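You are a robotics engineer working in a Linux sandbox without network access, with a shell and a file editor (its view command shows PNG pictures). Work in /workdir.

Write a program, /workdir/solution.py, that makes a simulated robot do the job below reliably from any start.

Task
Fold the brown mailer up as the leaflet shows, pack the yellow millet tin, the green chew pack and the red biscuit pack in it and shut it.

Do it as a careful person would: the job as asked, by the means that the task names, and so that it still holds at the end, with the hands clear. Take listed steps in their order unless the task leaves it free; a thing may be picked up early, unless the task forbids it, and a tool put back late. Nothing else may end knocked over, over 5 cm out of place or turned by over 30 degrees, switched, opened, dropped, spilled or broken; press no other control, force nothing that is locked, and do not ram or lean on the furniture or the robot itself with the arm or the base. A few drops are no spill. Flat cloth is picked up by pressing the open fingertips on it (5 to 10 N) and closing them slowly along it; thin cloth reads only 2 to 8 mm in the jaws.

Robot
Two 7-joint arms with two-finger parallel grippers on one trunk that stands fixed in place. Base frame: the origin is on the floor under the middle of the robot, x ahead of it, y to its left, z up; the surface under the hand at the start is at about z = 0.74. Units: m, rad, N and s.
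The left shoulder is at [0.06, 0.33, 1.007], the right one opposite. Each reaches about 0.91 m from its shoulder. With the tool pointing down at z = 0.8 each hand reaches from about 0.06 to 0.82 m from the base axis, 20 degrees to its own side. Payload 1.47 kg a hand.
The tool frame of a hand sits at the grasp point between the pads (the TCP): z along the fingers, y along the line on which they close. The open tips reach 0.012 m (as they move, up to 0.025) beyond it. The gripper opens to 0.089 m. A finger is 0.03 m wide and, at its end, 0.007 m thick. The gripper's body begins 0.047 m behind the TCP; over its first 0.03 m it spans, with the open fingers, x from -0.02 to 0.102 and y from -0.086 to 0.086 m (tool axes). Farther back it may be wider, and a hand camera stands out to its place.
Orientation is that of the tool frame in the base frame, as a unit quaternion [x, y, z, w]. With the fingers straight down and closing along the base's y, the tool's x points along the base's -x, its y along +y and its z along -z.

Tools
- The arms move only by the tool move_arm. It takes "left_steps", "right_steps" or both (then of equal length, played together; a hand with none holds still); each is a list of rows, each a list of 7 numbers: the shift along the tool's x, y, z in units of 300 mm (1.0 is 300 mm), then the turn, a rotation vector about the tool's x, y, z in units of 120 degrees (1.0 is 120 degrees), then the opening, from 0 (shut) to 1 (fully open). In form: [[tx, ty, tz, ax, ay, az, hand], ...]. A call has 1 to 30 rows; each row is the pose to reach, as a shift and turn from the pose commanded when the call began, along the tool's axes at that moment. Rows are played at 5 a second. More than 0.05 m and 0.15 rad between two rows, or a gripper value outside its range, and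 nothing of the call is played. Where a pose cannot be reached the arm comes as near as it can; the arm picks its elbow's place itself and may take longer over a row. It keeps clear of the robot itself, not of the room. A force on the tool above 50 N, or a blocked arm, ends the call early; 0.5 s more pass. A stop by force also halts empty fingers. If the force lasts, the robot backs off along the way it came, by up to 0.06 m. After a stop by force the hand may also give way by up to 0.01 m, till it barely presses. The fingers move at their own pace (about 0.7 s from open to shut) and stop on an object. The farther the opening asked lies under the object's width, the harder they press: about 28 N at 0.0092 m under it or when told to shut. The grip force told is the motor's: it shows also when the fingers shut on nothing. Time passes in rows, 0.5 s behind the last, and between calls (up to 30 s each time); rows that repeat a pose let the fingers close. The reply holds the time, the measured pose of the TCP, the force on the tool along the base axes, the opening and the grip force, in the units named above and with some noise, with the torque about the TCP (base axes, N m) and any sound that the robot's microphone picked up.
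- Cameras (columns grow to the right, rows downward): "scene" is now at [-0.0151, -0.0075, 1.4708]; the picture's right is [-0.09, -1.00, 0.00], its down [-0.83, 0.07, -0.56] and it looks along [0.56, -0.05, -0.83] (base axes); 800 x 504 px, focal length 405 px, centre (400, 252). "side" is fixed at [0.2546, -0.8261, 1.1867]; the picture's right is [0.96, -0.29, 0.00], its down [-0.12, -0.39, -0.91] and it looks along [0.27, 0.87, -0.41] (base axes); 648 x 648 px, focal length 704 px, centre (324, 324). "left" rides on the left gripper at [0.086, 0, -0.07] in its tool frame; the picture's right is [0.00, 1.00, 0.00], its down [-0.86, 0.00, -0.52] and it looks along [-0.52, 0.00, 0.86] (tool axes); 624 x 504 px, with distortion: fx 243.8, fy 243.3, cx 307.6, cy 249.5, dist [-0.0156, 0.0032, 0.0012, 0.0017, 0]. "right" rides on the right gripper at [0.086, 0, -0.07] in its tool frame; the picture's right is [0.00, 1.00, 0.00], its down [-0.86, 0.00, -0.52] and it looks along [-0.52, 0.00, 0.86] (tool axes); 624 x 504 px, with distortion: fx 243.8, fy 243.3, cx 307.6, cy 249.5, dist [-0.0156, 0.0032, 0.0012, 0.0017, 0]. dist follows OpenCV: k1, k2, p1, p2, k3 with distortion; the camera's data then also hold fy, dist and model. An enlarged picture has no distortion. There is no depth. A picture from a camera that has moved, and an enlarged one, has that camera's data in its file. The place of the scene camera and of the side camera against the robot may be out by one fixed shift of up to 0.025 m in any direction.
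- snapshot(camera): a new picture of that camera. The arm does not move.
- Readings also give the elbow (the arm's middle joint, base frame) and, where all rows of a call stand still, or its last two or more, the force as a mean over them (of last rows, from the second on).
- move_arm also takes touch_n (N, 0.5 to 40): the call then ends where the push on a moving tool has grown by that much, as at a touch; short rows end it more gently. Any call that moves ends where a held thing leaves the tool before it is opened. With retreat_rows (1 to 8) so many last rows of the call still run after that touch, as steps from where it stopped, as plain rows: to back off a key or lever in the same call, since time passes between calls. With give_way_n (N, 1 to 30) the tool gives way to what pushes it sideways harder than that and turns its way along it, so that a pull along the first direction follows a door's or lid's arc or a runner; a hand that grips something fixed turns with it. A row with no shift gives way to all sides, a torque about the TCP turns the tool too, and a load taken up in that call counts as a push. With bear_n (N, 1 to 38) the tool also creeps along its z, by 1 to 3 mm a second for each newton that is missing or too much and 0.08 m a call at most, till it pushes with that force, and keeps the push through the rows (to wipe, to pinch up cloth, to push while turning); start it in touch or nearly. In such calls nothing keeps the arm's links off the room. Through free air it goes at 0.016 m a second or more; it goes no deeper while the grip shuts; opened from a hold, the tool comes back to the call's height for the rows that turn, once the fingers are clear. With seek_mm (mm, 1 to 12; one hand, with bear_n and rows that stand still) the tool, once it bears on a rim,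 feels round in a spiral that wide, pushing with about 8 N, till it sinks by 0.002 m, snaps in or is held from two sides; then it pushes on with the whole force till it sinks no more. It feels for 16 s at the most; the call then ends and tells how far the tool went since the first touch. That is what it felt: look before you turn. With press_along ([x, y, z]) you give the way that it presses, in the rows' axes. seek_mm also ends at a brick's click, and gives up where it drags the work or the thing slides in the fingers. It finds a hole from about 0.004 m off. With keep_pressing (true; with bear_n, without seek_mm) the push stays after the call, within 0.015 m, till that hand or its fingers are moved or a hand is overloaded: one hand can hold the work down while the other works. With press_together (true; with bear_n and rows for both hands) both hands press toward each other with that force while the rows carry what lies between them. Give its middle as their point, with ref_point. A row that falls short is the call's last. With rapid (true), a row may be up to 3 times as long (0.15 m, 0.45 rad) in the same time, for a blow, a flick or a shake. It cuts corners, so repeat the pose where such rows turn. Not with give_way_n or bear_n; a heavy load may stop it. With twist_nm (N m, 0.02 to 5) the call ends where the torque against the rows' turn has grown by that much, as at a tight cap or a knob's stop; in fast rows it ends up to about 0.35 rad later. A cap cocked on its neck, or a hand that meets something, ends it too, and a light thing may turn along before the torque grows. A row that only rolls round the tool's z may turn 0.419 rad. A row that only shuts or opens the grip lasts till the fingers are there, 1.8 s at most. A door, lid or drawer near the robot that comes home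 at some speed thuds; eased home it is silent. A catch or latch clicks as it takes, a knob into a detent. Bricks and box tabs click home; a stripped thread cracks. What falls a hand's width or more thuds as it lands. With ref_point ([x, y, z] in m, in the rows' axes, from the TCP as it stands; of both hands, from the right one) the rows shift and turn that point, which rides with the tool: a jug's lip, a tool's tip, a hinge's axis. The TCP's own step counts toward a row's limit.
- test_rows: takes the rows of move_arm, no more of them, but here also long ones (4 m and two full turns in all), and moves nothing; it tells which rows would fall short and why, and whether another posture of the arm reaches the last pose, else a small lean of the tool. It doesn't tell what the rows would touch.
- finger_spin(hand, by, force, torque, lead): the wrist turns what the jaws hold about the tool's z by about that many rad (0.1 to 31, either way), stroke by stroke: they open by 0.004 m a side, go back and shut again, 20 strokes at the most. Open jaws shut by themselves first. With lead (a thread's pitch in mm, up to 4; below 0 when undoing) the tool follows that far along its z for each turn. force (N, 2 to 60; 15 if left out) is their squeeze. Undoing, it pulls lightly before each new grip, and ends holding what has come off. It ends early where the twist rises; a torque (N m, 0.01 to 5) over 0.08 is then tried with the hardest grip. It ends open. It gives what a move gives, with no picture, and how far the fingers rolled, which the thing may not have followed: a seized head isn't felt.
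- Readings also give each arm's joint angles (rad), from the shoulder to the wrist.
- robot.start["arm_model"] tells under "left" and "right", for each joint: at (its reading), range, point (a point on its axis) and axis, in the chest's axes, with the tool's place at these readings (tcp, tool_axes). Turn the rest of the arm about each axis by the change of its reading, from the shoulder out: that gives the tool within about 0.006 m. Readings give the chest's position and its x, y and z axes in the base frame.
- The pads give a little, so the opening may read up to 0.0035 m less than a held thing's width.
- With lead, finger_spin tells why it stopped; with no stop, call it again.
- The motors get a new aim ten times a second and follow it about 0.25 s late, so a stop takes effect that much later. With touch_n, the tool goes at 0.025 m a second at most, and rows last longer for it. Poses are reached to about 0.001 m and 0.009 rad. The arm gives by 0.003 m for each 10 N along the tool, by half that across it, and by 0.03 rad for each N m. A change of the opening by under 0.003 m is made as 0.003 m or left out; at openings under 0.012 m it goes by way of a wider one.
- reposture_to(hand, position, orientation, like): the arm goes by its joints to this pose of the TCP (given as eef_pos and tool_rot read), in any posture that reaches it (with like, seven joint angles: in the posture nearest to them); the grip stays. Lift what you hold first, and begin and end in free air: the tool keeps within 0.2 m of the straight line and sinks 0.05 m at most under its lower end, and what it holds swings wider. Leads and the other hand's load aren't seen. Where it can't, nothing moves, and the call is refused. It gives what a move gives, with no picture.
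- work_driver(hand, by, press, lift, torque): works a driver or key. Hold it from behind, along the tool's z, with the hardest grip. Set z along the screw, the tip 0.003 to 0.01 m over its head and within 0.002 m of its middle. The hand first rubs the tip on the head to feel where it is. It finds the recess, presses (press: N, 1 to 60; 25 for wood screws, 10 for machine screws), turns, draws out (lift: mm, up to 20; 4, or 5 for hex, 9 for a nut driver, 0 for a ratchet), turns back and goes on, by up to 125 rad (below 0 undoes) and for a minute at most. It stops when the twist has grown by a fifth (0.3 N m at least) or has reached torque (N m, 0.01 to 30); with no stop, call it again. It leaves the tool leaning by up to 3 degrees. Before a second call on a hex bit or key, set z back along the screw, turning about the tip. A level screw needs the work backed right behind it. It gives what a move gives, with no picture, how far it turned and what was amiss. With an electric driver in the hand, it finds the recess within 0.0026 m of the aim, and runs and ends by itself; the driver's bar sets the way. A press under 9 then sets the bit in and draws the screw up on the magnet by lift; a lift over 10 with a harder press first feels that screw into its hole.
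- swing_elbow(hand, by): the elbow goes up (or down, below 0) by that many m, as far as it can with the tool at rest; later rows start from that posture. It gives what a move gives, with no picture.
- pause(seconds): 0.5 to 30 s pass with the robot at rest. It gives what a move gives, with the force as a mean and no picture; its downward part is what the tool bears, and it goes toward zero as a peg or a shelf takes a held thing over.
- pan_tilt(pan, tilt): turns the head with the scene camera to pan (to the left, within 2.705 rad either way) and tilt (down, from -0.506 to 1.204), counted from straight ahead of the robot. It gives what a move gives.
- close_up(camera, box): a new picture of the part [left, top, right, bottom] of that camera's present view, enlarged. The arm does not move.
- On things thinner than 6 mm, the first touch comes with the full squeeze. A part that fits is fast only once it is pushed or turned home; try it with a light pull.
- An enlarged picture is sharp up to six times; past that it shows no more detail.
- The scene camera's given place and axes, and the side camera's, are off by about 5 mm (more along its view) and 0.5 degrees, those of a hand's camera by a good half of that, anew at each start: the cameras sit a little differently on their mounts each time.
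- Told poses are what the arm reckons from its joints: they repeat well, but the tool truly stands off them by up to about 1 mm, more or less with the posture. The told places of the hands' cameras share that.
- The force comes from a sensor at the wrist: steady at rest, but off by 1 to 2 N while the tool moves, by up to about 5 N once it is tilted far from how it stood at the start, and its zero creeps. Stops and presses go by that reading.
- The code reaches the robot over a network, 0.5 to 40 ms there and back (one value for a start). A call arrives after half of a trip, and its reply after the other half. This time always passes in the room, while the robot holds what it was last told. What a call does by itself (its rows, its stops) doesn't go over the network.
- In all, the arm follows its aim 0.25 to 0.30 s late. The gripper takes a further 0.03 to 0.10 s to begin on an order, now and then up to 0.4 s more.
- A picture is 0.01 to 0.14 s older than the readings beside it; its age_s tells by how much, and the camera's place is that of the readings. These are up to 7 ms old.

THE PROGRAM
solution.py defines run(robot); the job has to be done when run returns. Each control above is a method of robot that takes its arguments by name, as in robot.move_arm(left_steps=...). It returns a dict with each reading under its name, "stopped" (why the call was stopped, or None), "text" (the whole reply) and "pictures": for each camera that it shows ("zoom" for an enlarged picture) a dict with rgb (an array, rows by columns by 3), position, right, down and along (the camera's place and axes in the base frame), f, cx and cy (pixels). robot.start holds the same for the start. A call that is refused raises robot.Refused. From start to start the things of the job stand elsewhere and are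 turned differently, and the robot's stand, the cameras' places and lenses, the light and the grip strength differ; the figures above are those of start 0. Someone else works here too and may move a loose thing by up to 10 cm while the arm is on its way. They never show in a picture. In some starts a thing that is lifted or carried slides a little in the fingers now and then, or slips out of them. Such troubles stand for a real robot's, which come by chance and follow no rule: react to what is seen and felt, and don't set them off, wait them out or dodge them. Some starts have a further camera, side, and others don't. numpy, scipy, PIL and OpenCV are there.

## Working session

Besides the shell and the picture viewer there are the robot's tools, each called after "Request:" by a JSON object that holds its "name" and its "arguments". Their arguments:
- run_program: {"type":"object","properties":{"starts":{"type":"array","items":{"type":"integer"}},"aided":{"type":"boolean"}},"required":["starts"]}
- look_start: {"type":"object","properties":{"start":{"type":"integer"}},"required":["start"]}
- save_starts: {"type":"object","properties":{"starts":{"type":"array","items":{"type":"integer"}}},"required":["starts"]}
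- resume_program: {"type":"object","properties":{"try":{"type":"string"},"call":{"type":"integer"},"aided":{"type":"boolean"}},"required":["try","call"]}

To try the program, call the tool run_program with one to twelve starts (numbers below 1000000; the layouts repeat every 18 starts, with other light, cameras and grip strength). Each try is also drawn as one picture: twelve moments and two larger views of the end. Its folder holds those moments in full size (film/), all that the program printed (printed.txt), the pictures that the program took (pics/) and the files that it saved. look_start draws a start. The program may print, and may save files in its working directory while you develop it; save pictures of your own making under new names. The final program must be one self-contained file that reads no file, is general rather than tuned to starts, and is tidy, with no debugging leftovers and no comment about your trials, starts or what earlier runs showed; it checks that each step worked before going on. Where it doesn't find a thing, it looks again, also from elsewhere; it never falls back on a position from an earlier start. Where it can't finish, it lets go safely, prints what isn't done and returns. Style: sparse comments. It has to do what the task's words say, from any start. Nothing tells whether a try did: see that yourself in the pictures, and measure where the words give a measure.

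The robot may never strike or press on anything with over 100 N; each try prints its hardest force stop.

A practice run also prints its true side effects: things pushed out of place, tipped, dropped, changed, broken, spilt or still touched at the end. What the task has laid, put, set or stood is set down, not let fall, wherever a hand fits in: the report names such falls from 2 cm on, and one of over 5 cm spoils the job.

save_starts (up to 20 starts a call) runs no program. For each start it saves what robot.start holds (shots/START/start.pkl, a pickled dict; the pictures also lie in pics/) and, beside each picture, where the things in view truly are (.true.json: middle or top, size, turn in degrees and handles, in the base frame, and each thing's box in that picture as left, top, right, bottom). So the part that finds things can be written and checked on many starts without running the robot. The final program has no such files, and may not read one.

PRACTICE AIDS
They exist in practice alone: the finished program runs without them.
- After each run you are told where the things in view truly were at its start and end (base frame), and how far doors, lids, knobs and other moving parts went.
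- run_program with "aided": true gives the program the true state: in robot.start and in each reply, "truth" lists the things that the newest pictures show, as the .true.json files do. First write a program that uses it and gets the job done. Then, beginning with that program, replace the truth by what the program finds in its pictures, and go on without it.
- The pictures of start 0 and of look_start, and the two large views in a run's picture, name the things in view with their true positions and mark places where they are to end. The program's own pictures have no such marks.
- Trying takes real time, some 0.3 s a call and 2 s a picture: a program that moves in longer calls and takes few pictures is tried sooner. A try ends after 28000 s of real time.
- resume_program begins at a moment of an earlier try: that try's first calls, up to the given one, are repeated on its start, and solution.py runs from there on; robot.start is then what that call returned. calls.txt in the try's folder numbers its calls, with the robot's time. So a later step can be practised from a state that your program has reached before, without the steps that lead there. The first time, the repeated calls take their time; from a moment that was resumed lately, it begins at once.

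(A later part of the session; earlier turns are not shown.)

```bash
cd /workdir
echo == 185; sed -n '/BEGIN 13/,$p' runs/056_start185/log.txt | grep -v BEGIN | cut -c1-170 | head -26; echo == 188;  sed -n '/BEGIN 6/,/BEGIN 8/p' runs/056_start188/log.txt | grep -v BEGIN | cut -c1-150
```

```text
== 185
#407 look v51 0.95 at 508,-7,-90 err[-1.8  0.2]/0.8  | 
#409 tuck (0, 80) w=50.3 d[ 1.8 -0.2]/-0.8 lid=3 flap=75 Fr[-0.4 -0.8  2.1] Fl[-0.8 -3.4  9.6] !lz-2link
#410 tuck (2, 105) w=42.5 d[ 1.8 -0.2]/-0.8 flap=101 Fr[ 0.5 -1.6  3.6] Fl[-0.9 -3.3  9.8] !lz-2link
#411 tuck (12, 114) w=42.2 d[ 1.8 -0.2]/-0.8 back=91 lid=12 flap=111 Fr[ 0.5 -0.7  4. ] Fl[-0.9 -3.5  9.4] !lz-2link
#412 tuck (34, 114) w=48.1 d[ 1.7 -0.1]/-0.8 lid=27 flap=114 Fr[ 0.1 -0.7  6. ] Fl[-0.9 -3.   9.4] !lz-2link
#413 tuck (57, 114) w=48.1 d[1.7 0.2]/-0.8 lid=52 Fr[-1.6  0.6  2.8] Fl[-1.2 -3.1  8.5] !lz-2link
#414 tuck (67, 110) w=51.1 d[2.2 5.2]/-0.2 lid=65 flap=105 Fr[-0.8 -1.3  4.9] Fl[-1.1 -3.3  9.3] !lz-2link
#415 down 69 d[2.2 4.2]/-0.2 front=89 lid=66 Fr[0.8 0.8 3. ] Fl[-0.7 -3.5 10. ] !lz-2link
#416 down 78 d[2.2 4.2]/-0.2 lid=76 flap=101 Fr[0.4 0.5 2.8] Fl[-0.8 -3.1  9.6] !lz-2link
#417 down 86 d[2.2 4.2]/-0.2 lid=79 flap=99 Fr[1.8 0.9 7.1] Fl[-0.9 -2.9  9.1] !lz-2link
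#418 down 92 d[2.2 4.2]/-0.2  Fr[ 2.4  3.9 11.4] Fl[-1.1 -2.9  9.2] !lz-2link
#419 free d[2.2 4.2]/-0.2  Fl[-1.  -3.   9.1] !lz-2link
#424 press z=82.9 d[2.2 4.3]/0.0 lid=81 flap=97 Fr[ 6.2 -7.5 25.8] Fl[ 1.1 -0.7  0.1]
#428 look v52 0.99 at 511,-7,-89 err[-1.9 -0.2]/0.8  | lid=81 flap=81
#428 CHECK d[1.9 0.2]/-0.8 Ltop=87 Louter=90 Linner=92 LfE=90 LbE=90 RfE=90 Rinner=89 Rtop=91 front=89 Router=90 back=89 Lwing=89 lid=81 flap=97 RbE=90 Rwing=90 Fl[ 0.8 -
#439 look v53 0.97 at 512,-15,-89 err[-1.6  0.2]/0.6 flap=81/97 | 
#441 tuck (0, 80) w=50.0 d[ 1.6 -0.2]/-0.6  Fl[-1.1 -2.9  7.1] !lz-2link
#442 tuck (2, 105) w=44.0 d[ 1.6 -0.2]/-0.6  Fl[-1.4 -2.8  6.2] !lz-2link
#443 tuck (12, 114) w=40.7 d[ 1.6 -0.2]/-0.6  Fl[-1.2 -2.6  6.7] !lz-2link
#444 tuck (34, 114) w=46.6 d[ 1.6 -0.2]/-0.7  Fl[-1.3 -2.5  6.6] !lz-2link
#445 tuck (57, 114) w=46.6 d[ 1.6 -0.2]/-0.7  Fr[-1.5  0.   1.7] Fl[-0.9 -2.1  6.4] !lz-2link
#446 tuck (67, 110) w=51.4 d[ 1.6 -0.2]/-0.7  Fr[-1.1 -2.8  5.3] Fl[-1.  -2.2  6.2] !lz-2link
#447 down 69 d[ 1.8 -1.4]/-0.4  Fl[-0.9 -2.5  7. ] !lz-2link
#448 down 78 d[ 1.8 -1.4]/-0.4  Fl[-0.9 -2.1  6.6] !lz-2link
#449 down 86 d[ 1.8 -1.4]/-0.4  Fr[1.  0.6 5.2] Fl[-0.9 -1.9  6.5] !lz-2link
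#450 down 92 d[ 1.8 -1.4]/-0.4  Fr[1.4 3.3 9.8] Fl[-1.  -2.2  6.5] !lz-2link
== 188
#226 erect 84 z=66.6 d[0.1 0.7]/-0.0 front=68 back=70 Fl[-0.9  0.4  5.9]
#227 erect 76 z=61.8 d[0.1 0.7]/-0.0 LfE=88 front=76 LbE=85 back=81 lid=-2 Fl[-0.   0.3  6.4] !l:link-lid3,link-Lwing0
#228 erect 68 z=59.2 d[0.1 0.7]/-0.0 front=80 back=83 lid=-4 Fl[-0.7  0.6  7.9] !l:link-lid3,link-Lwing0
#229 erect 62 z=56.0 d[0.1 0.7]/-0.0 front=85 back=85 Fl[-0.1  0.8 10. ] !l:link-lid3,link-Lwing0
#232 pinch w=3.2 d[0.3 0.8]/0.1 RfE=90 RbE=90 Fr[0.2 0.7 2.1] Fl[-0.1  0.5  8.5] !l:link-lid4,link-Lwing0
#236 look v30 0.98 at 503,0,-90 err[0.3 0.1]/-0.1  | back=84 front=87
#240 under d[15.6  0.5]/0.7 LfE=87 Louter=4 Ltop=3 Linner=3 front=83 LbE=84 RfE=112 lid=-1 RbE=112 Fr[-1.6 -2.9 12.3] Fl[-0.8  0.6  0. ]
#241 outer d[17.6  2.7]/-0.2 Louter=69 Ltop=24 Linner=9 front=84 RfE=114 RbE=114 Fr[-2.1  0.2  8.7] Fl[-1.  -0.5  0.7]
#242 top d[17.6  2.7]/-0.2 LfE=90 Louter=90 Ltop=80 Linner=11 LbE=90 Fr[-1.4 -0.8 10.3] Fl[-1.3  0.5  2.4]
#243 150 w=35.6 d[17.6  2.9]/-0.2 Louter=89 Ltop=93 Linner=70 Fr[-2.  -0.4  8.7] Fl[ 3.5 -1.8  4.3] !aa4
#244 pinch w=9.2 d[8.1 2.6]/-0.2 Ltop=69 Linner=111 front=82 RfE=108 RbE=108 Fr[-5.9 -1.1 11.1] Fl[ 9.5 -0.8  3.5] !aa11 !l:link-Louter4,link-Linner4
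#248 pressed z=22.8 d[8.4 2.7]/-0.2 Ltop=67 Linner=112 back=82 Fr[-5.8 -0.2 10.9] Fl[-0.8  0.3  8.4] !aa15 !l:body-LfE1,body-Louter0,body-Ltop0,link-L
#253 pressed z=22.5 d[8.2 2.1]/0.1 Linner=110 RbE=107 Fr[-4.6 -0.2 10.8] Fl[ 0.1 -0.8  8.7] !aa12 !l:body-LfE1,body-Louter1,body-Ltop0,body-Linner1
#256 pressed z=21.9 d[8.7 2.1]/0.1 Ltop=69 Linner=108 RfE=106 Fr[-4.4  0.4 10.5] Fl[ 0.1 -0.8 14.6] !aa11 !l:body-LfE1,body-Louter1,body-Ltop0,body-Li
#260 pressed z=22.6 d[8.7 1.6]/0.4 RbE=106 Fr[-3.5 -0.1 10.3] Fl[-0.1  0.2  5.1] !aa11 !l:body-LfE1,body-Louter1,body-Ltop0,body-Linner1
#264 pressed z=22.2 d[8.4 1.6]/0.4 RfE=105 Fr[-2.8 -0.5 10.5] Fl[-0.8  1.1 10.5] !aa12 !l:body-LfE1,body-Louter1,body-Ltop0,body-Linner1
#269 pressed z=21.1 d[7.9 1.6]/0.4 RbE=104 Fr[-2.7  0.4  9.5] Fl[-0.8 -1.3 33.2] !aa13 !l:body-LfE0,body-Louter1,body-Ltop0,body-Linner1
  >>#271 heard: click, click
#275 released d[7.9 0.8]/0.4 Ltop=81 Linner=98 front=83 Fr[-3.3 -0.   8.1] Fl[-6.6  1.  -0.9] !aa18
#282 look v31 0.98 at 504,-7,-90 err[0.4 0.2]/0.5  | back=87 front=87
#282 CHECK d[-0.4 -0.2]/-0.5 LfE=90 Louter=90 Ltop=81 Linner=98 front=87 LbE=90 back=87 RfE=87 RbE=83 Fl[-6.4  1.5 -0.7]
#285 pinch w=9.7 d[0.1 0.1]/-0.2 Linner=99
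#286 look v32 0.98 at 504,-8,-89 err[ 0.9 -0.7]/0.6  | back=87 front=87
#290 under d[0.7 1.9]/-0.2 Router=10 Rinner=5 Rtop=6 Fl[-0.8 -0.7  3.3]
#291 outer d[0.8 2.3]/-0.1 RfE=89 Router=88 Fl[-0.3  0.2  4. ]
#292 top d[-0.2  2.3]/-0.1 Router=90 Rinner=10 Rtop=80 RbE=90 Fr[1.6 0.5 1. ] Fl[-2.1 -2.5  6.4]
  >>#293 stopped in row 12 (right hand): the held thing left the tool; the commanded pose is now the measured one
#294 150 w=35.6 d[0.5 3.3]/0.1 Rinner=48 Rtop=99 Fr[ 0.5 -0.3  0.9] Fl[-1.3 -0.3  4.3] !aa5
#295 pinch w=9.7 d[0.9 2.9]/0.4 Rinner=108 Rtop=72 Fr[ 0.7 -2.9  3.6] Fl[-0.4  1.2  3.1] !aa19 !r:body-Rtop4
  >>#297 heard: click, click
#299 pressed z=21.2 d[0.8 1.9]/-0.2 Rinner=98 Rtop=81 Fr[-0.5 -0.4  7. ] Fl[-0.2 -0.1  6.3] !aa19 !r:body-RfE1,body-Router0,body-Rtop0,body-Rinner0
#303 released d[0.5 1.6]/-0.2 Rinner=88 Rtop=91 Fl[-0.8 -0.9  5.9]
#310 look v33 0.97 at 507,-7,-90 err[-0.2  1.7]/-0.1  | 
#310 CHECK d[ 0.2 -1.7]/0.1 LfE=90 Louter=90 Ltop=80 Linner=99 front=89 LbE=90 back=89 RfE=90 Router=90 Rinner=88 Rtop=91 RbE=90
```

View /workdir/runs/056_start185/film.png

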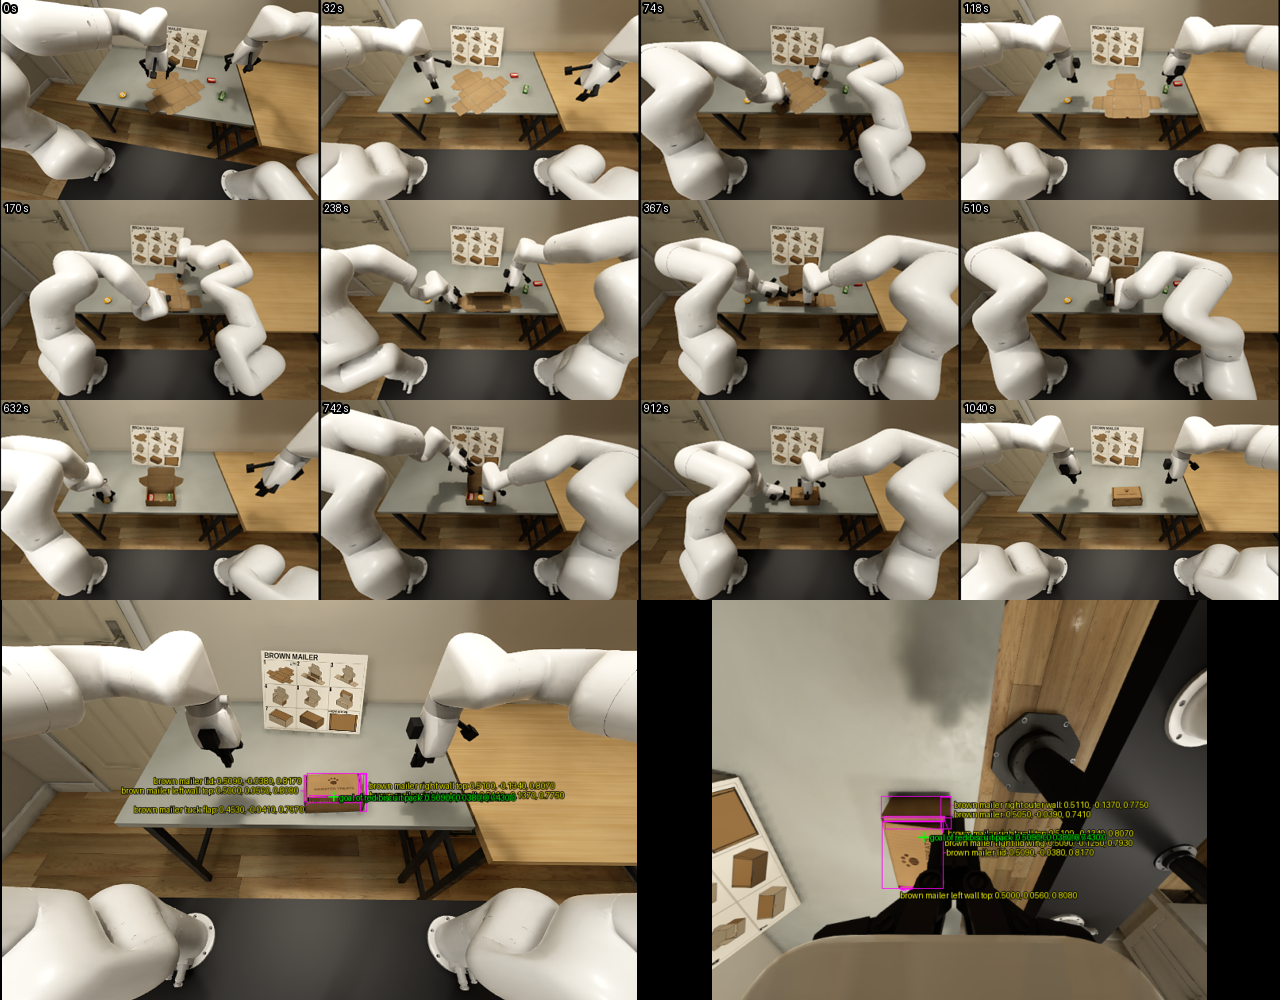

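```bash
cd /workdir && for s in 185 188; do echo == $s; sed -n '/BEGIN 8/,/BEGIN 11/p' runs/056_start$s/log.txt | grep -v "BEGIN\|CHECK\|look" | sed 's/; the commanded.*//; s/the force on the tool changed by as much as was asked/touch/' | cut -c1-110; done; echo; grep -H "tuck (0, 80)\|down 92" runs/056*/log.txt | sed 's/runs.056_start//; s/.log.txt//; s/w=[0-9.]*//' | cut -c1-125 | head -28; grep -H " under" runs/056*/log.txt | sed 's/runs.056_start//; s/.log.txt//' | grep Louter | cut -c1-140; grep -B3 "no way" runs/056_start193/log.txt | cut -c1-120
```

```text
== 185
#277 find v28 green chew pack [ 595.8 -334.3  159.8] err[-0.2  0.7]
#279 find v29 green chew pack [ 598.4 -334.5  159.7] err[2.4 0.5]
#282 took green chew pack w=33.7 grip=10.6 d[ 1.4 -2.8]/-0.1 
#288 find v31 green chew pack [493.4 -58.1   0.2] err[-2.6 -0.1]
  >>#291 stopped in row 4 (right hand): touch
#291 put dz=1.2 w=33.7 d[ 1.4 -0.9]/0.7 
#297 find v33 green chew pack [520.9 -56.3   0.5] err[14.9  1.7]
#298 find v34 red biscuit pack [ 654.2 -438.9   93.8] err[-0.8  1.1]
#302 find v35 red biscuit pack [ 654.4 -437.7   93.7] err[-0.6  2.3]
#305 took red biscuit pack w=41.1 grip=8.2 d[ 1.6 -3.3]/0.4 
#311 find v37 red biscuit pack [494.6  54.8 177.2] err[-1.4 -2.2]
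  >>#313 stopped in row 6 (right hand): the held thing left the tool
packing the red biscuit pack: stopped in row 6 (right hand): the held thing left the tool
#321 find v39 red biscuit pack None
#328 find v40 red biscuit pack [516.6  72.3   0.5] err[9.6 4.3]
#329 find v41 yellow millet tin [483.8 373.2   0. ] err[-0.2  3.2]
#333 find v42 yellow millet tin [484.4 371.4   0. ] err[0.4 1.4]
#336 took yellow millet tin w=50.3 grip=18.5 d[ 1.3 -2.8]/0.0 
#342 find v44 yellow millet tin [496.9  -6.    0. ] err[ 2.9 -4. ]
  >>#345 stopped in row 6 (left hand): touch
#345 put dz=-0.9 w=50.3 d[ 1.8 -0.9]/-0.3 
#351 find v46 yellow millet tin [506.7  -0.    0. ] err[2.7 2. ]
== 188
#311 find v34 green chew pack [ 549.7 -338.6   11.8] err[0.7 0.4]
#313 find v35 green chew pack [ 549.5 -339.6   11.6] err[ 0.5 -0.6]
#316 took green chew pack w=33.6 grip=9.4 d[ 0.2 -1.7]/0.1 
#322 find v37 green chew pack [491.  -66.1 179.8] err[-4.  -1.1]
  >>#325 stopped in row 4 (right hand): touch
#325 put dz=2.4 w=33.6 d[ 0.2 -0.2]/0.5 
#331 find v39 green chew pack [522.  -65.4   1.1] err[16.   0.6]
#332 find v40 red biscuit pack None
#339 find v41 red biscuit pack [ 668.9 -378.3   88.4] err[-0.1  0.7]
#341 find v42 red biscuit pack [ 667.9 -379.7   88.2] err[-1.1 -0.7]
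#344 took red biscuit pack w=41.2 grip=7.8 d[ 0.2 -1.4]/0.1 
  >>#346 stopped in row 11 (right hand): the held thing left the tool
packing the red biscuit pack: stopped in row 11 (right hand): the held thing left the tool
#356 find v44 red biscuit pack [ 481.8 -294.1   89.7] err[ 0.8 -0.1]
#357 find v45 green chew pack [521.7 -65.3   1.4] err[15.7  0.7]
#358 find v46 red biscuit pack [ 481.8 -294.1   88.9] err[ 0.8 -0.1]
#360 find v47 red biscuit pack [ 480.5 -293.8   89. ] err[-0.5  0.2]
#363 took red biscuit pack w=41.2 grip=8.9 d[ 0.2 -1.5]/0.1 
#369 find v49 red biscuit pack [490.2  44.9 178.8] err[-3.8 -4.1]
  >>#372 stopped in row 3 (right hand): touch
#372 put dz=2.7 w=41.2 d[0.3 1. ]/0.8  !q7r-2.9
#378 find v51 red biscuit pack [517.   51.4  90.4] err[12.   1.4]
#379 find v52 yellow millet tin [469.3 362.    0. ] err[-2.7  2. ]
#383 find v53 yellow millet tin [471.8 355.4   0. ] err[-0.2 -4.6]
#386 took yellow millet tin w=50.0 grip=18.2 d[ 0.2 -1.7]/0.2 
#392 find v55 yellow millet tin [498.2 -10.3   0. ] err[4.2 0.7]
  >>#395 stopped in row 6 (left hand): touch
#395 put dz=-1.4 w=50.0 d[1.2 0.2]/-0.3 
#401 find v57 yellow millet tin [507.5  -8.6   0. ] err[3.5 1.4]

181:#407 tuck (0, 80)  d[ 0.8 -0.9]/-0.2 lid=4 flap=74 Fr[ 0.4 -0.6  2.3] Fl[-0.1  0.3 17.7]
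181:#416 down 92 d[ 0.7 -0.6]/0.0 lid=89 flap=91 Fr[ 0.3 -0.5  3.3] Fl[-0.7  0.4 17.6]
184:#414 tuck (0, 80)  d[ 1.1 -1.3]/-1.3 lid=3 flap=75 Fr[ 0.2 -0.1  1.7] Fl[-1.  -3.2  9.3] !lz-1link
184:#423 down 92 d[0.5 3. ]/0.1 lid=89 flap=91 Fr[ 0.7 -0.7  2.6] Fl[-0.8 -2.8  8.7] !lz-2link
185:#409 tuck (0, 80)  d[ 1.8 -0.2]/-0.8 lid=3 flap=75 Fr[-0.4 -0.8  2.1] Fl[-0.8 -3.4  9.6] !lz-2link
185:#418 down 92 d[2.2 4.2]/-0.2  Fr[ 2.4  3.9 11.4] Fl[-1.1 -2.9  9.2] !lz-2link
185:#441 tuck (0, 80)  d[ 1.6 -0.2]/-0.6  Fl[-1.1 -2.9  7.1] !lz-2link
185:#450 down 92 d[ 1.8 -1.4]/-0.4  Fr[1.4 3.3 9.8] Fl[-1.  -2.2  6.5] !lz-2link
185:#473 tuck (0, 80)  d[ 1.5 -0.5]/-0.7  Fl[-0.4 -0.8  6.6] !lz-2link
185:#482 down 92 d[ 1.4 -3. ]/-0.5  Fr[ 3.   0.4 11.2] Fl[-0.2 -0.1  6.2] !lz-2link
185:#505 tuck (0, 80)  d[ 1.5 -0.7]/-0.4  Fl[-1.4 -3.1  9.2] !lz-2link
185:#514 down 92 d[ 1.5 -3.4]/0.4  Fr[ 2.4  2.  10.5] Fl[-1.1 -1.7  8.4] !lz-2link
185:#538 tuck (0, 80)  d[ 1.8 -0.7]/-0.8  Fl[-0.9 -3.7  9.6] !lz-2link
185:#547 down 92 d[ 2.4 -1. ]/-0.7 flap=97 Fr[2.  3.4 9.1] Fl[-1.  -3.3  9.4] !lz-2link
187:#412 tuck (0, 80)  d[0.1 0.4]/-0.8 lid=3 flap=75 Fr[-0.2 -0.5  1.5] Fl[-0.2 -1.5 16.6]
187:#421 down 92 d[0.  0.7]/-0.5 lid=88 flap=91 Fr[-0.6 -1.2  2.3] Fl[-0.4 -1.  16.3]
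188:#459 tuck (0, 80)  d[ 0.3 -0.4]/-0.6 lid=4 flap=74 Fr[-0.1 -0.4  2. ] !lz0link
188:#468 down 92 d[0.8 3. ]/-0.1 lid=90 flap=90 Fr[ 0.9 -0.3  3.1] !lz0link
190:#412 tuck (0, 80)  d[6.3 0. ]/0.0 lid=4 flap=74 Fr[ 0.2 -0.   2.5] Fl[-1.3  0.1 -0.1]
190:#421 down 92 d[7.5 1.9]/-0.5 lid=91 flap=89 Fr[ 0.7 -0.1  3.4]
192:#437 tuck (0, 80)  d[ 0.8 -0.2]/-1.5 lid=3 flap=75 Fr[-0.2 -0.3  1.9] Fl[-0.4 -1.5  5.7] !lz-2link
192:#446 down 92 d[1. 4.]/0.0 lid=90 flap=90 Fr[ 0.2 -0.5  3.2] Fl[-0.3 -1.   5.6] !lz-2link
193:#411 tuck (0, 80)  d[ 1.8 -1.1]/-1.1 lid=4 flap=75 Fr[ 0.  -0.4  2.3] Fl[-0.6 -2.7  7.1] !lz-2link
193:#420 down 92 d[2.2 2. ]/0.1 lid=90 flap=90 Fr[0.9 0.3 3.4] Fl[-0.6 -2.   6.5] !lz-2link
194:#419 tuck (0, 80)  d[ 1.8 -0.7]/-0.8 lid=4 flap=74 Fr[ 0.5 -0.7  2.3] Fl[-0.7 -0.7 16.8]
194:#428 down 92 d[7.9 3.3]/0.2 lid=89 flap=91 Fr[ 0.  -0.2  2.5]
197:#412 tuck (0, 80)  d[ 0.3 -0.8]/-0.7 lid=3 flap=74 Fr[ 0.4 -0.2  2.2] Fl[-0.5 -1.6 16.5]
197:#421 down 92 d[ 0.4 -0.6]/-0.7 lid=89 flap=90 Fr[ 0.3 -0.6  1.4] Fl[-0.8 -1.1 16.2]
181:#245 under d[-1.3  0.4]/-0.1 Ltop=6 Linner=5 Louter=11 LfE=88 lid=-2 Fr[0.  0.4 2.5]
184:#243 under d[-1.   0.9]/-0.2 tilt1 Louter=10 Ltop=5 LfE=88 Linner=5 LbE=83 lid=-2 Fr[ 1.2 -1.   4.9]
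185:#229 under d[-0.2  1.2]/0.0 Ltop=6 Louter=10 Linner=5 LfE=87 LbE=83 Fr[ 0.4 -0.4  3.5]
187:#246 under d[-1.   0.3]/0.0 Louter=10 Ltop=6 Linner=5 LfE=88 LbE=83 lid=-2 RbE=90 Fr[ 1.1 -2.2  5.2]
188:#240 under d[15.6  0.5]/0.7 LfE=87 Louter=4 Ltop=3 Linner=3 front=83 LbE=84 RfE=112 lid=-1 RbE=112 Fr[-1.6 -2.9 12.3] Fl[-0.8  0.6  0. ]
190:#236 under d[-0.1  1. ]/-0.3 Linner=5 Ltop=6 LbE=83 Louter=10 LfE=88 back=85 lid=-2 Fr[ 0.6 -1.4  4.3] Fl[-0.9 -0.2 -0.3]
192:#254 under d[-0.2  0.6]/-0.0 LbE=83 Louter=10 Ltop=6 Linner=5 lid=-2 LfE=86 Fr[ 0.7 -1.1  4.2] Fl[-0.6  0.1 -1. ]
193:#242 under d[1.  0.6]/-0.2 Ltop=5 Louter=10 Linner=5 LfE=87 LbE=83 lid=-2 Fr[ 0.8 -0.3  3.4]
194:#256 under d[-0.6  0.4]/-0.4 lid=-2 LbE=84 Louter=10 Ltop=6 Linner=5 LfE=87 Fr[0.1 0.6 2.4]
197:#241 under d[-0.1  1.6]/-0.1 LfE=87 Louter=10 Ltop=6 Linner=5 LbE=83 Fr[ 1.1 -1.6  4.6]
#170 over 153 d[0.2 7.1]/1.8 LfE=-15 RfE=-15 front=144 Fr[ 2.7 -7.3 11.7] Fl[ 0.7  0.2 16.5]
#171 free d[0.2 7.1]/1.8 LfE=-3 RfE=-3 front=80 Fl[ 0.7  0.3 16.8]
  >>#174 stopped in row 5 (left hand): the held thing left the tool; the commanded pose is now the measured one
creasing the long walls: it found no way there; nothing moved
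```

```bash
cd /workdir; ls; wc -l src/*; cat mk.sh
```

```text
__pycache__
dev
geo.py
good_v1.py
mk.sh
out.sh
pics
runs
shots
solution.py
src
src_old
start0
summ.py
   61 src/10_head.py
  209 src/20_motion.py
   61 src/30_blank.py
  184 src/40_view.py
  194 src/45_sight.py
   87 src/50_grips.py
  208 src/60_fold.py
   66 src/70_lid.py
  121 src/80_goods.py
  178 src/90_job.py
 1369 total
#!/bin/bash
# no args: the final program; "dev [files]": with the logging harness
cd /workdir
if [ -n "$1" ]; then shift; cat src/*.py dev/model.py dev/harness.py dev/h2.py "$@" > solution.py; else cat src/*.py | grep -v '# dev$' > solution.py; fi
python3 -m py_compile solution.py && wc -l solution.py
```

```bash
cd /workdir; cat src/10_head* src/20_motion* src/30_blank*
```

```text
"""Fold the roll-end mailer, pack the three goods in it and shut it.

Lengths are mm and angles degrees. The mailer's frame has its origin on the table under the middle
of the floor panel, x to the right as seen from the front wall, y toward the lid and z up.
"""
import re
from collections import Counter, namedtuple
from contextlib import suppress
from functools import partial
from itertools import chain, product

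import cv2
import numpy as np
from scipy.spatial.transform import Rotation

RIGHT, LEFT = 1, -1
NAME = {RIGHT: "right", LEFT: "left"}
TABLE = 740.0
SPAN = 88.9
UP = np.array([0.0, 0.0, 1.0])
HALF = 1.45
FINGER = 5.5
SHOULDER = np.array([330.0, -390.0])
MIDDLE = np.array([0.0, 45.0, 0.0])

# A colour is told by two log ratios against the grey table: red to green and green to blue.
Good = namedtuple("Good", "size round slot painted colour")
GOODS = {
    "green chew pack": Good((75, 34), False, 59, (0, 17), lambda rg, gb: (rg < -0.12) & (gb > 0.15)),
    "red biscuit pack": Good((60, 42), False, -55, (0, 17), lambda rg, gb: rg > 0.3 + 0.8 * abs(gb)),
    "yellow millet tin": Good((51, 51), True, 4, (12, 17), lambda rg, gb: (rg > 0.05) & (gb > 0.3 + 1.7 * rg)),
}


class Failed(Exception):
    pass


def cos(a):
    return np.cos(np.radians(a))


def sin(a):
    return np.sin(np.radians(a))


def wrap(a):
    return (a + 180.0) % 360.0 - 180.0


def turn(axis, a):
    return cv2.Rodrigues(np.radians(a) * np.asarray(axis, float))[0]


def rz(a):
    return turn((0, 0, 1), a)


def vec(*v):
    return np.array(v, float)


# A pose is [x, y, z of the point between the fingertips, heading of the hand camera (not wrapped),
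# lean of the hand toward x, lean toward y, opening].
def attitude(cam, lean_x=0.0, lean_y=0.0):
    return turn((-lean_y, lean_x, 0), 1.0) @ rz(cam) @ np.diag([1.0, -1.0, -1.0])


def bearing(axes, near):
    """The inverse of attitude, with the camera's heading nearest to the one given."""
    back = -axes[:, 2]
    lean = back[:2] / max(np.hypot(*back[:2]), 1e-9) * np.degrees(np.arctan2(np.hypot(*back[:2]), back[2]))
    x = turn((-lean[1], lean[0], 0), -1.0) @ axes[:, 0]
    return near + wrap(np.degrees(np.arctan2(x[1], x[0])) - near), *lean


def tip_reach(opening):
    return np.sqrt(55.0 ** 2 - (opening / 2 - 9.0) ** 2) - 29.9


def tcp(p):
    axes = attitude(*p[3:6])
    return p[:3] - axes[:, 2] * tip_reach(p[6]), axes


def step_to(start, goal):
    (place, axes), (to, rot) = tcp(start), tcp(goal)
    spin = Rotation.from_matrix(axes.T @ rot).as_rotvec(degrees=True)
    return vec(*((to - place) @ axes / 300.0), *(spin / 120.0), np.clip(goal[6] / SPAN, 0, 1)).tolist()


def pose(at, cam, lean=(0, 0), opening=0.0, point=(0, 0, 0)):
    """The pose that puts a point of the tool, given from between the fingertips, at a place."""
    return vec(*(vec(*at) - attitude(cam, *lean) @ vec(*point)), cam, *lean, opening)


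def against(point, normal, cam, lean=(0, 0), opening=0.0, finger=0):
    """The pose in which the fingertips, or the one on that side of the tool's y, just touch a face."""
    x, y, z = vec(*normal) @ attitude(cam, *lean)
    middle = finger * (opening + FINGER) / 2
    stand = max(max(15.0 * abs(x) - (s * opening / 2 - middle) * y,
                    15.0 * abs(x) - (s * (opening / 2 + FINGER) - middle) * y,
                    8.0 * abs(x) - (s * (opening / 2 + 13.0) - middle) * y + 10.0 * z)
                for s in ([finger] if finger else [-1, 1]))
    return pose(vec(*point) + stand * vec(*normal), cam, lean, opening, (0, middle, 0))


def moved(p, dx=0.0, dy=0.0, dz=0.0, opening=None):
    q = p + vec(dx, dy, dz, 0, 0, 0, 0)
    q[6] = p[6] if opening is None else opening
    return q


class Frame:
    """A frame on the table. With side LEFT it is mirrored, so that one plan serves both ends."""

    def __init__(self, x=0.0, y=0.0, yaw=-90.0, side=RIGHT):
        self.origin, self.yaw, self.side = vec(x, y, TABLE), -90.0 + wrap(yaw + 90.0), side
        self.axes = rz(yaw) @ np.diag([side, 1.0, 1.0])

    def of(self, side):
        return Frame(*self.origin[:2], self.yaw, side)

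    def heading(self, cam):
        return cam if self.side == RIGHT else -180.0 - cam

    def to_base(self, p):
        lean = self.axes[:2, :2] @ p[4:6]
        return vec(*(self.origin + self.axes @ p[:3]), self.heading(p[3]) + self.yaw, *lean, p[6])

    def from_base(self, p):
        lean = self.axes[:2, :2].T @ p[4:6]
        return vec(*self.local(p[:3]), self.heading(p[3] - self.yaw), *lean, p[6])

    def local(self, points):
        return (np.asarray(points) - self.origin) @ self.axes

    def world(self, points):
        return np.asarray(points) @ self.axes.T + self.origin


class Hand:
    def __init__(self, rig, side):
        self.rig, self.side, self.name = rig, side, NAME[side]
        self.aim = self.zero = None
        self.load = None

    def read(self, key):
        return np.array(self.rig.reply[f"{self.name}_{key}"], float)

    def width(self):
        return 1000.0 * float(self.read("width"))

    def grips(self):
        return float(self.read("finger_force")) > 4.5

    def measured(self, opening=None):
        axes = Rotation.from_quat(self.read("tool_rot")).as_matrix()
        near = self.aim[3] if self.aim is not None else self.side * (-145 - np.degrees(self.read("joint angles")[6])) - 180
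        opening = self.width() if opening is None else opening
        return vec(*(1000.0 * self.read("eef_pos") + axes[:, 2] * tip_reach(opening)), *bearing(axes, near), opening)

    def balls(self):
        """Spheres, as x, y, z and radius, that cover the arm."""
        tip, elbow = 1000.0 * self.read("eef_pos"), 1000.0 * self.read("elbow")
        x, _, z = Rotation.from_quat(self.read("tool_rot")).as_matrix().T
        across = np.cross(elbow - tip, z)
        across /= np.linalg.norm(across)
        wrist = tip - 247 * z + 76 * np.cross(z, across)
        arm = [(60, -330 * self.side, 1007, 85), (*elbow, 110), (*wrist, 88), (*(tip - 305 * z), 58),
               (*(tip - 150 * z), 52), (*(tip - 70 * z), 58), (*(tip + 10 * z), 22)]
        motor = [(*(tip - 247 * z + s * 75 * across), 60) for s in (1, -1)]
        camera = (*(tip + 30 * x - 130 * z), 15), (*(tip + 90 * x - 82 * z), 26)
        return np.vstack([np.linspace(a, b, 14) for a, b in [*zip(arm, arm[1:]), motor, camera]])

    def tare(self):
        self.zero = self.read("ft_force")

    def force(self, frame):
        return (self.read("ft_force") - self.zero) @ frame.axes

    def at(self, frame):
        return frame.from_base(self.aim)

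    def felt(self, frame):
        return frame.from_base(self.measured())

    def go(self, frame, *poses, step=30.0, settle=0, **options):
        return self.rig.move({self: [frame.to_base(p) for p in poses]}, step, settle, **options)

    def unwind(self, frame, goal):
        """Go to a pose in free air by the joints, ending with the elbow up."""
        goal = frame.to_base(moved(goal, opening=self.aim[6]))
        place, axes = tcp(goal)
        roll = np.radians(-247.0 - Frame(side=self.side).from_base(goal)[3])
        self.rig.reply = self.rig.robot.reposture_to(
            hand=self.name, position=(place / 1000).tolist(), orientation=Rotation.from_matrix(axes).as_quat().tolist(),
            like=[0.82, -0.37, -0.51, 2.28, -0.19, 1.19, float(roll)])
        self.aim = goal
        if self.rig.reply["stopped"]:
            self.rig.resync(self.rig.hands.values())
            raise Failed("the arm was stopped on its way")

    def bear(self, frame, force, rounds=8):
        """Shift the aim until what the hand touches pushes back with this force."""
        for _ in range(rounds):
            excess = self.force(frame) - force
            if np.abs(excess).max() < 1.0 + 0.06 * np.linalg.norm(force):
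                break
            self.go(frame, moved(self.at(frame), *np.clip(0.45 * excess, -8, 8)), step=4, settle=1)


class Rig:
    def __init__(self, robot):
        self.robot, self.reply, self.clicks, self.busy = robot, robot.start, 0, RIGHT
        self.hands = {side: Hand(self, side) for side in (RIGHT, LEFT)}
        for hand in self.hands.values():
            hand.aim = hand.measured()
            hand.tare()

    def move(self, plans, step=30.0, settle=0, **options):
        """Lead hands through equally long lists of poses. False if a touch that was asked for ended it."""
        hands = list(plans)
        self.busy = hands[0].side
        goals = list(zip(*plans.values()))
        for _ in range(12):
            path, last = [], [h.aim for h in hands]
            for row in goals:
                need = max(max(np.linalg.norm((g - p)[:3]) / step, np.abs((g - p)[3:6]).sum() / 7.5,
                               abs((g - p)[6]) / 25.0) for g, p in zip(row, last))
                n = max(1, int(np.ceil(need - 1e-6)))
                path += [[p + (g - p) * (k + 1) / n for g, p in zip(row, last)] for k in range(n)]
                last = row
            path += [last] * settle
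            idle = {h: h.aim for h in self.hands.values() if h not in hands}
            goals = self.play(hands, path, options)
            if not goals:
                return True
            if "as much as was asked" in self.reply["stopped"]:
                return False
            if "held thing left" not in self.reply["stopped"] or any(h.load for h in hands):
                break
            # Card that slides off the fingers while it is folded ends the call and unloads both hands.
            hands += list(idle)
            goals = [[*row, *idle.values()] for row in goals]
        raise Failed(self.reply["stopped"])

    def play(self, hands, path, options):
        """Play rows of poses. Returns those that a stop has left over."""
        for start in range(0, len(path), 30):
            rows = path[start:start + 30]
            steps = {f"{hand.name}_steps": [step_to(hand.aim, row[i]) for row in rows] for i, hand in enumerate(hands)}
            self.reply = self.robot.move_arm(**steps, **options)
            self.clicks += self.reply["text"].count("click")
            found = re.search(r"stopped in row (\d+)", self.reply["text"])
            done = min(int(found.group(1)), len(rows)) if found else len(rows)
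            for hand, p in zip(hands, rows[done - 1]):
                hand.aim = p
            if self.reply["stopped"]:
                self.resync(hands if "as much as was asked" in self.reply["stopped"] else self.hands.values())
                return path[start + done - 1:]
            if "out of reach" in self.reply["text"]:
                self.resync(hands)
                raise Failed("out of reach")
        return []

    @staticmethod
    def resync(hands):
        for hand in hands:
            hand.aim = hand.measured(hand.aim[6])

def blank_panels():
    """name: (parent, point on the hinge, direction away from the hinge, outline), lying flat."""
    def both(half):
        return half + [(-x, y) for x, y in reversed(half)]

    ear = [(95, 59.5), (145, 59.5), (148, 62.5), (148, 106), (123, 118.5), (95, 120)]
    wing = [(87.4, 124.5), (98, 126), (110, 131.5), (123, 141), (135, 155), (145, 170), (145, 206), (87.4, 226)]
    notch = [(11, -122.3), (9.5, -116.8), (5.5, -112.8), (0.1, -111.3)]
    flap = [(83, 232), (83, 270), (81.3, 278.4), (76.6, 285.6), (69.4, 290.3), (61, 292)]
    panels = {
        "floor": (None, (0, 0), (0, 0), both([(98.3, -56.3), (98.3, 56.3)])),
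        "front": ("floor", (0, -56.3), (0, -1), both([(96.3, -56.3), (96.3, -122.3)] + notch)),
        "back": ("floor", (0, 56.3), (0, 1), both([(96.3, 56.3), (96.3, 122.8)])),
        "lid": ("back", (0, 122.8), (0, 1), both([(88, 122.8), (88, 232)])),
        "flap": ("lid", (0, 232), (0, 1), both(flap)),
    }
    for s in (RIGHT, LEFT):
        for name, parent, hinge, outline in (
                ("front ear", "front", 95, [(x, -y) for x, y in ear]),
                ("back ear", "back", 95, ear),
                ("wing", "lid", 87.4, wing),
                ("outer", "floor", 98.3, [(98.3, -57.8), (164.4, -57.8), (164.4, 57.8), (98.3, 57.8)]),
                ("top", ("outer", s), 164.4, [(164.4, -54.3), (171, -54.3), (171, 54.3), (164.4, 54.3)]),
                ("inner", ("top", s), 171, [(171, -54.3), (236, -51.5), (236, 51.5), (171, 54.3)])):
            panels[name, s] = (parent, (s * hinge, 0), (s, 0), [(s * x, y) for x, y in outline])
    return panels


PANELS = blank_panels()


def placements(angles):
    """Rotation and shift that take each panel from the flat blank to its place at these fold angles."""
    out = {}
    for name, (parent, hinge, away, _) in PANELS.items():
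        rot, shift = out.get(parent, (np.eye(3), np.zeros(3)))
        fold = turn((away[1], -away[0], 0), angles.get(name, 0.0))
        pivot = vec(*hinge, HALF)
        out[name] = rot @ fold, shift + rot @ (pivot - fold @ pivot)
    return out



class Crease:
    """A hinge seen end-on: a panel that lay along `away` folds toward `toward`."""

    def __init__(self, point, away, toward=(0, 0, 1)):
        self.point, self.away, self.toward = vec(*point), vec(*away), vec(*toward)

    def along(self, a):
        return self.away * cos(a) + self.toward * sin(a)

    def outward(self, a):
        return self.along(a - 90.0)

    def at(self, a, r, off=0.0):
        return self.point + r * self.along(a) + off * self.outward(a)

    def push(self, a, r, cam, lean=(0, 0), off=0.0):
        return against(self.at(a, r, HALF + off), self.outward(a), cam, lean)
```

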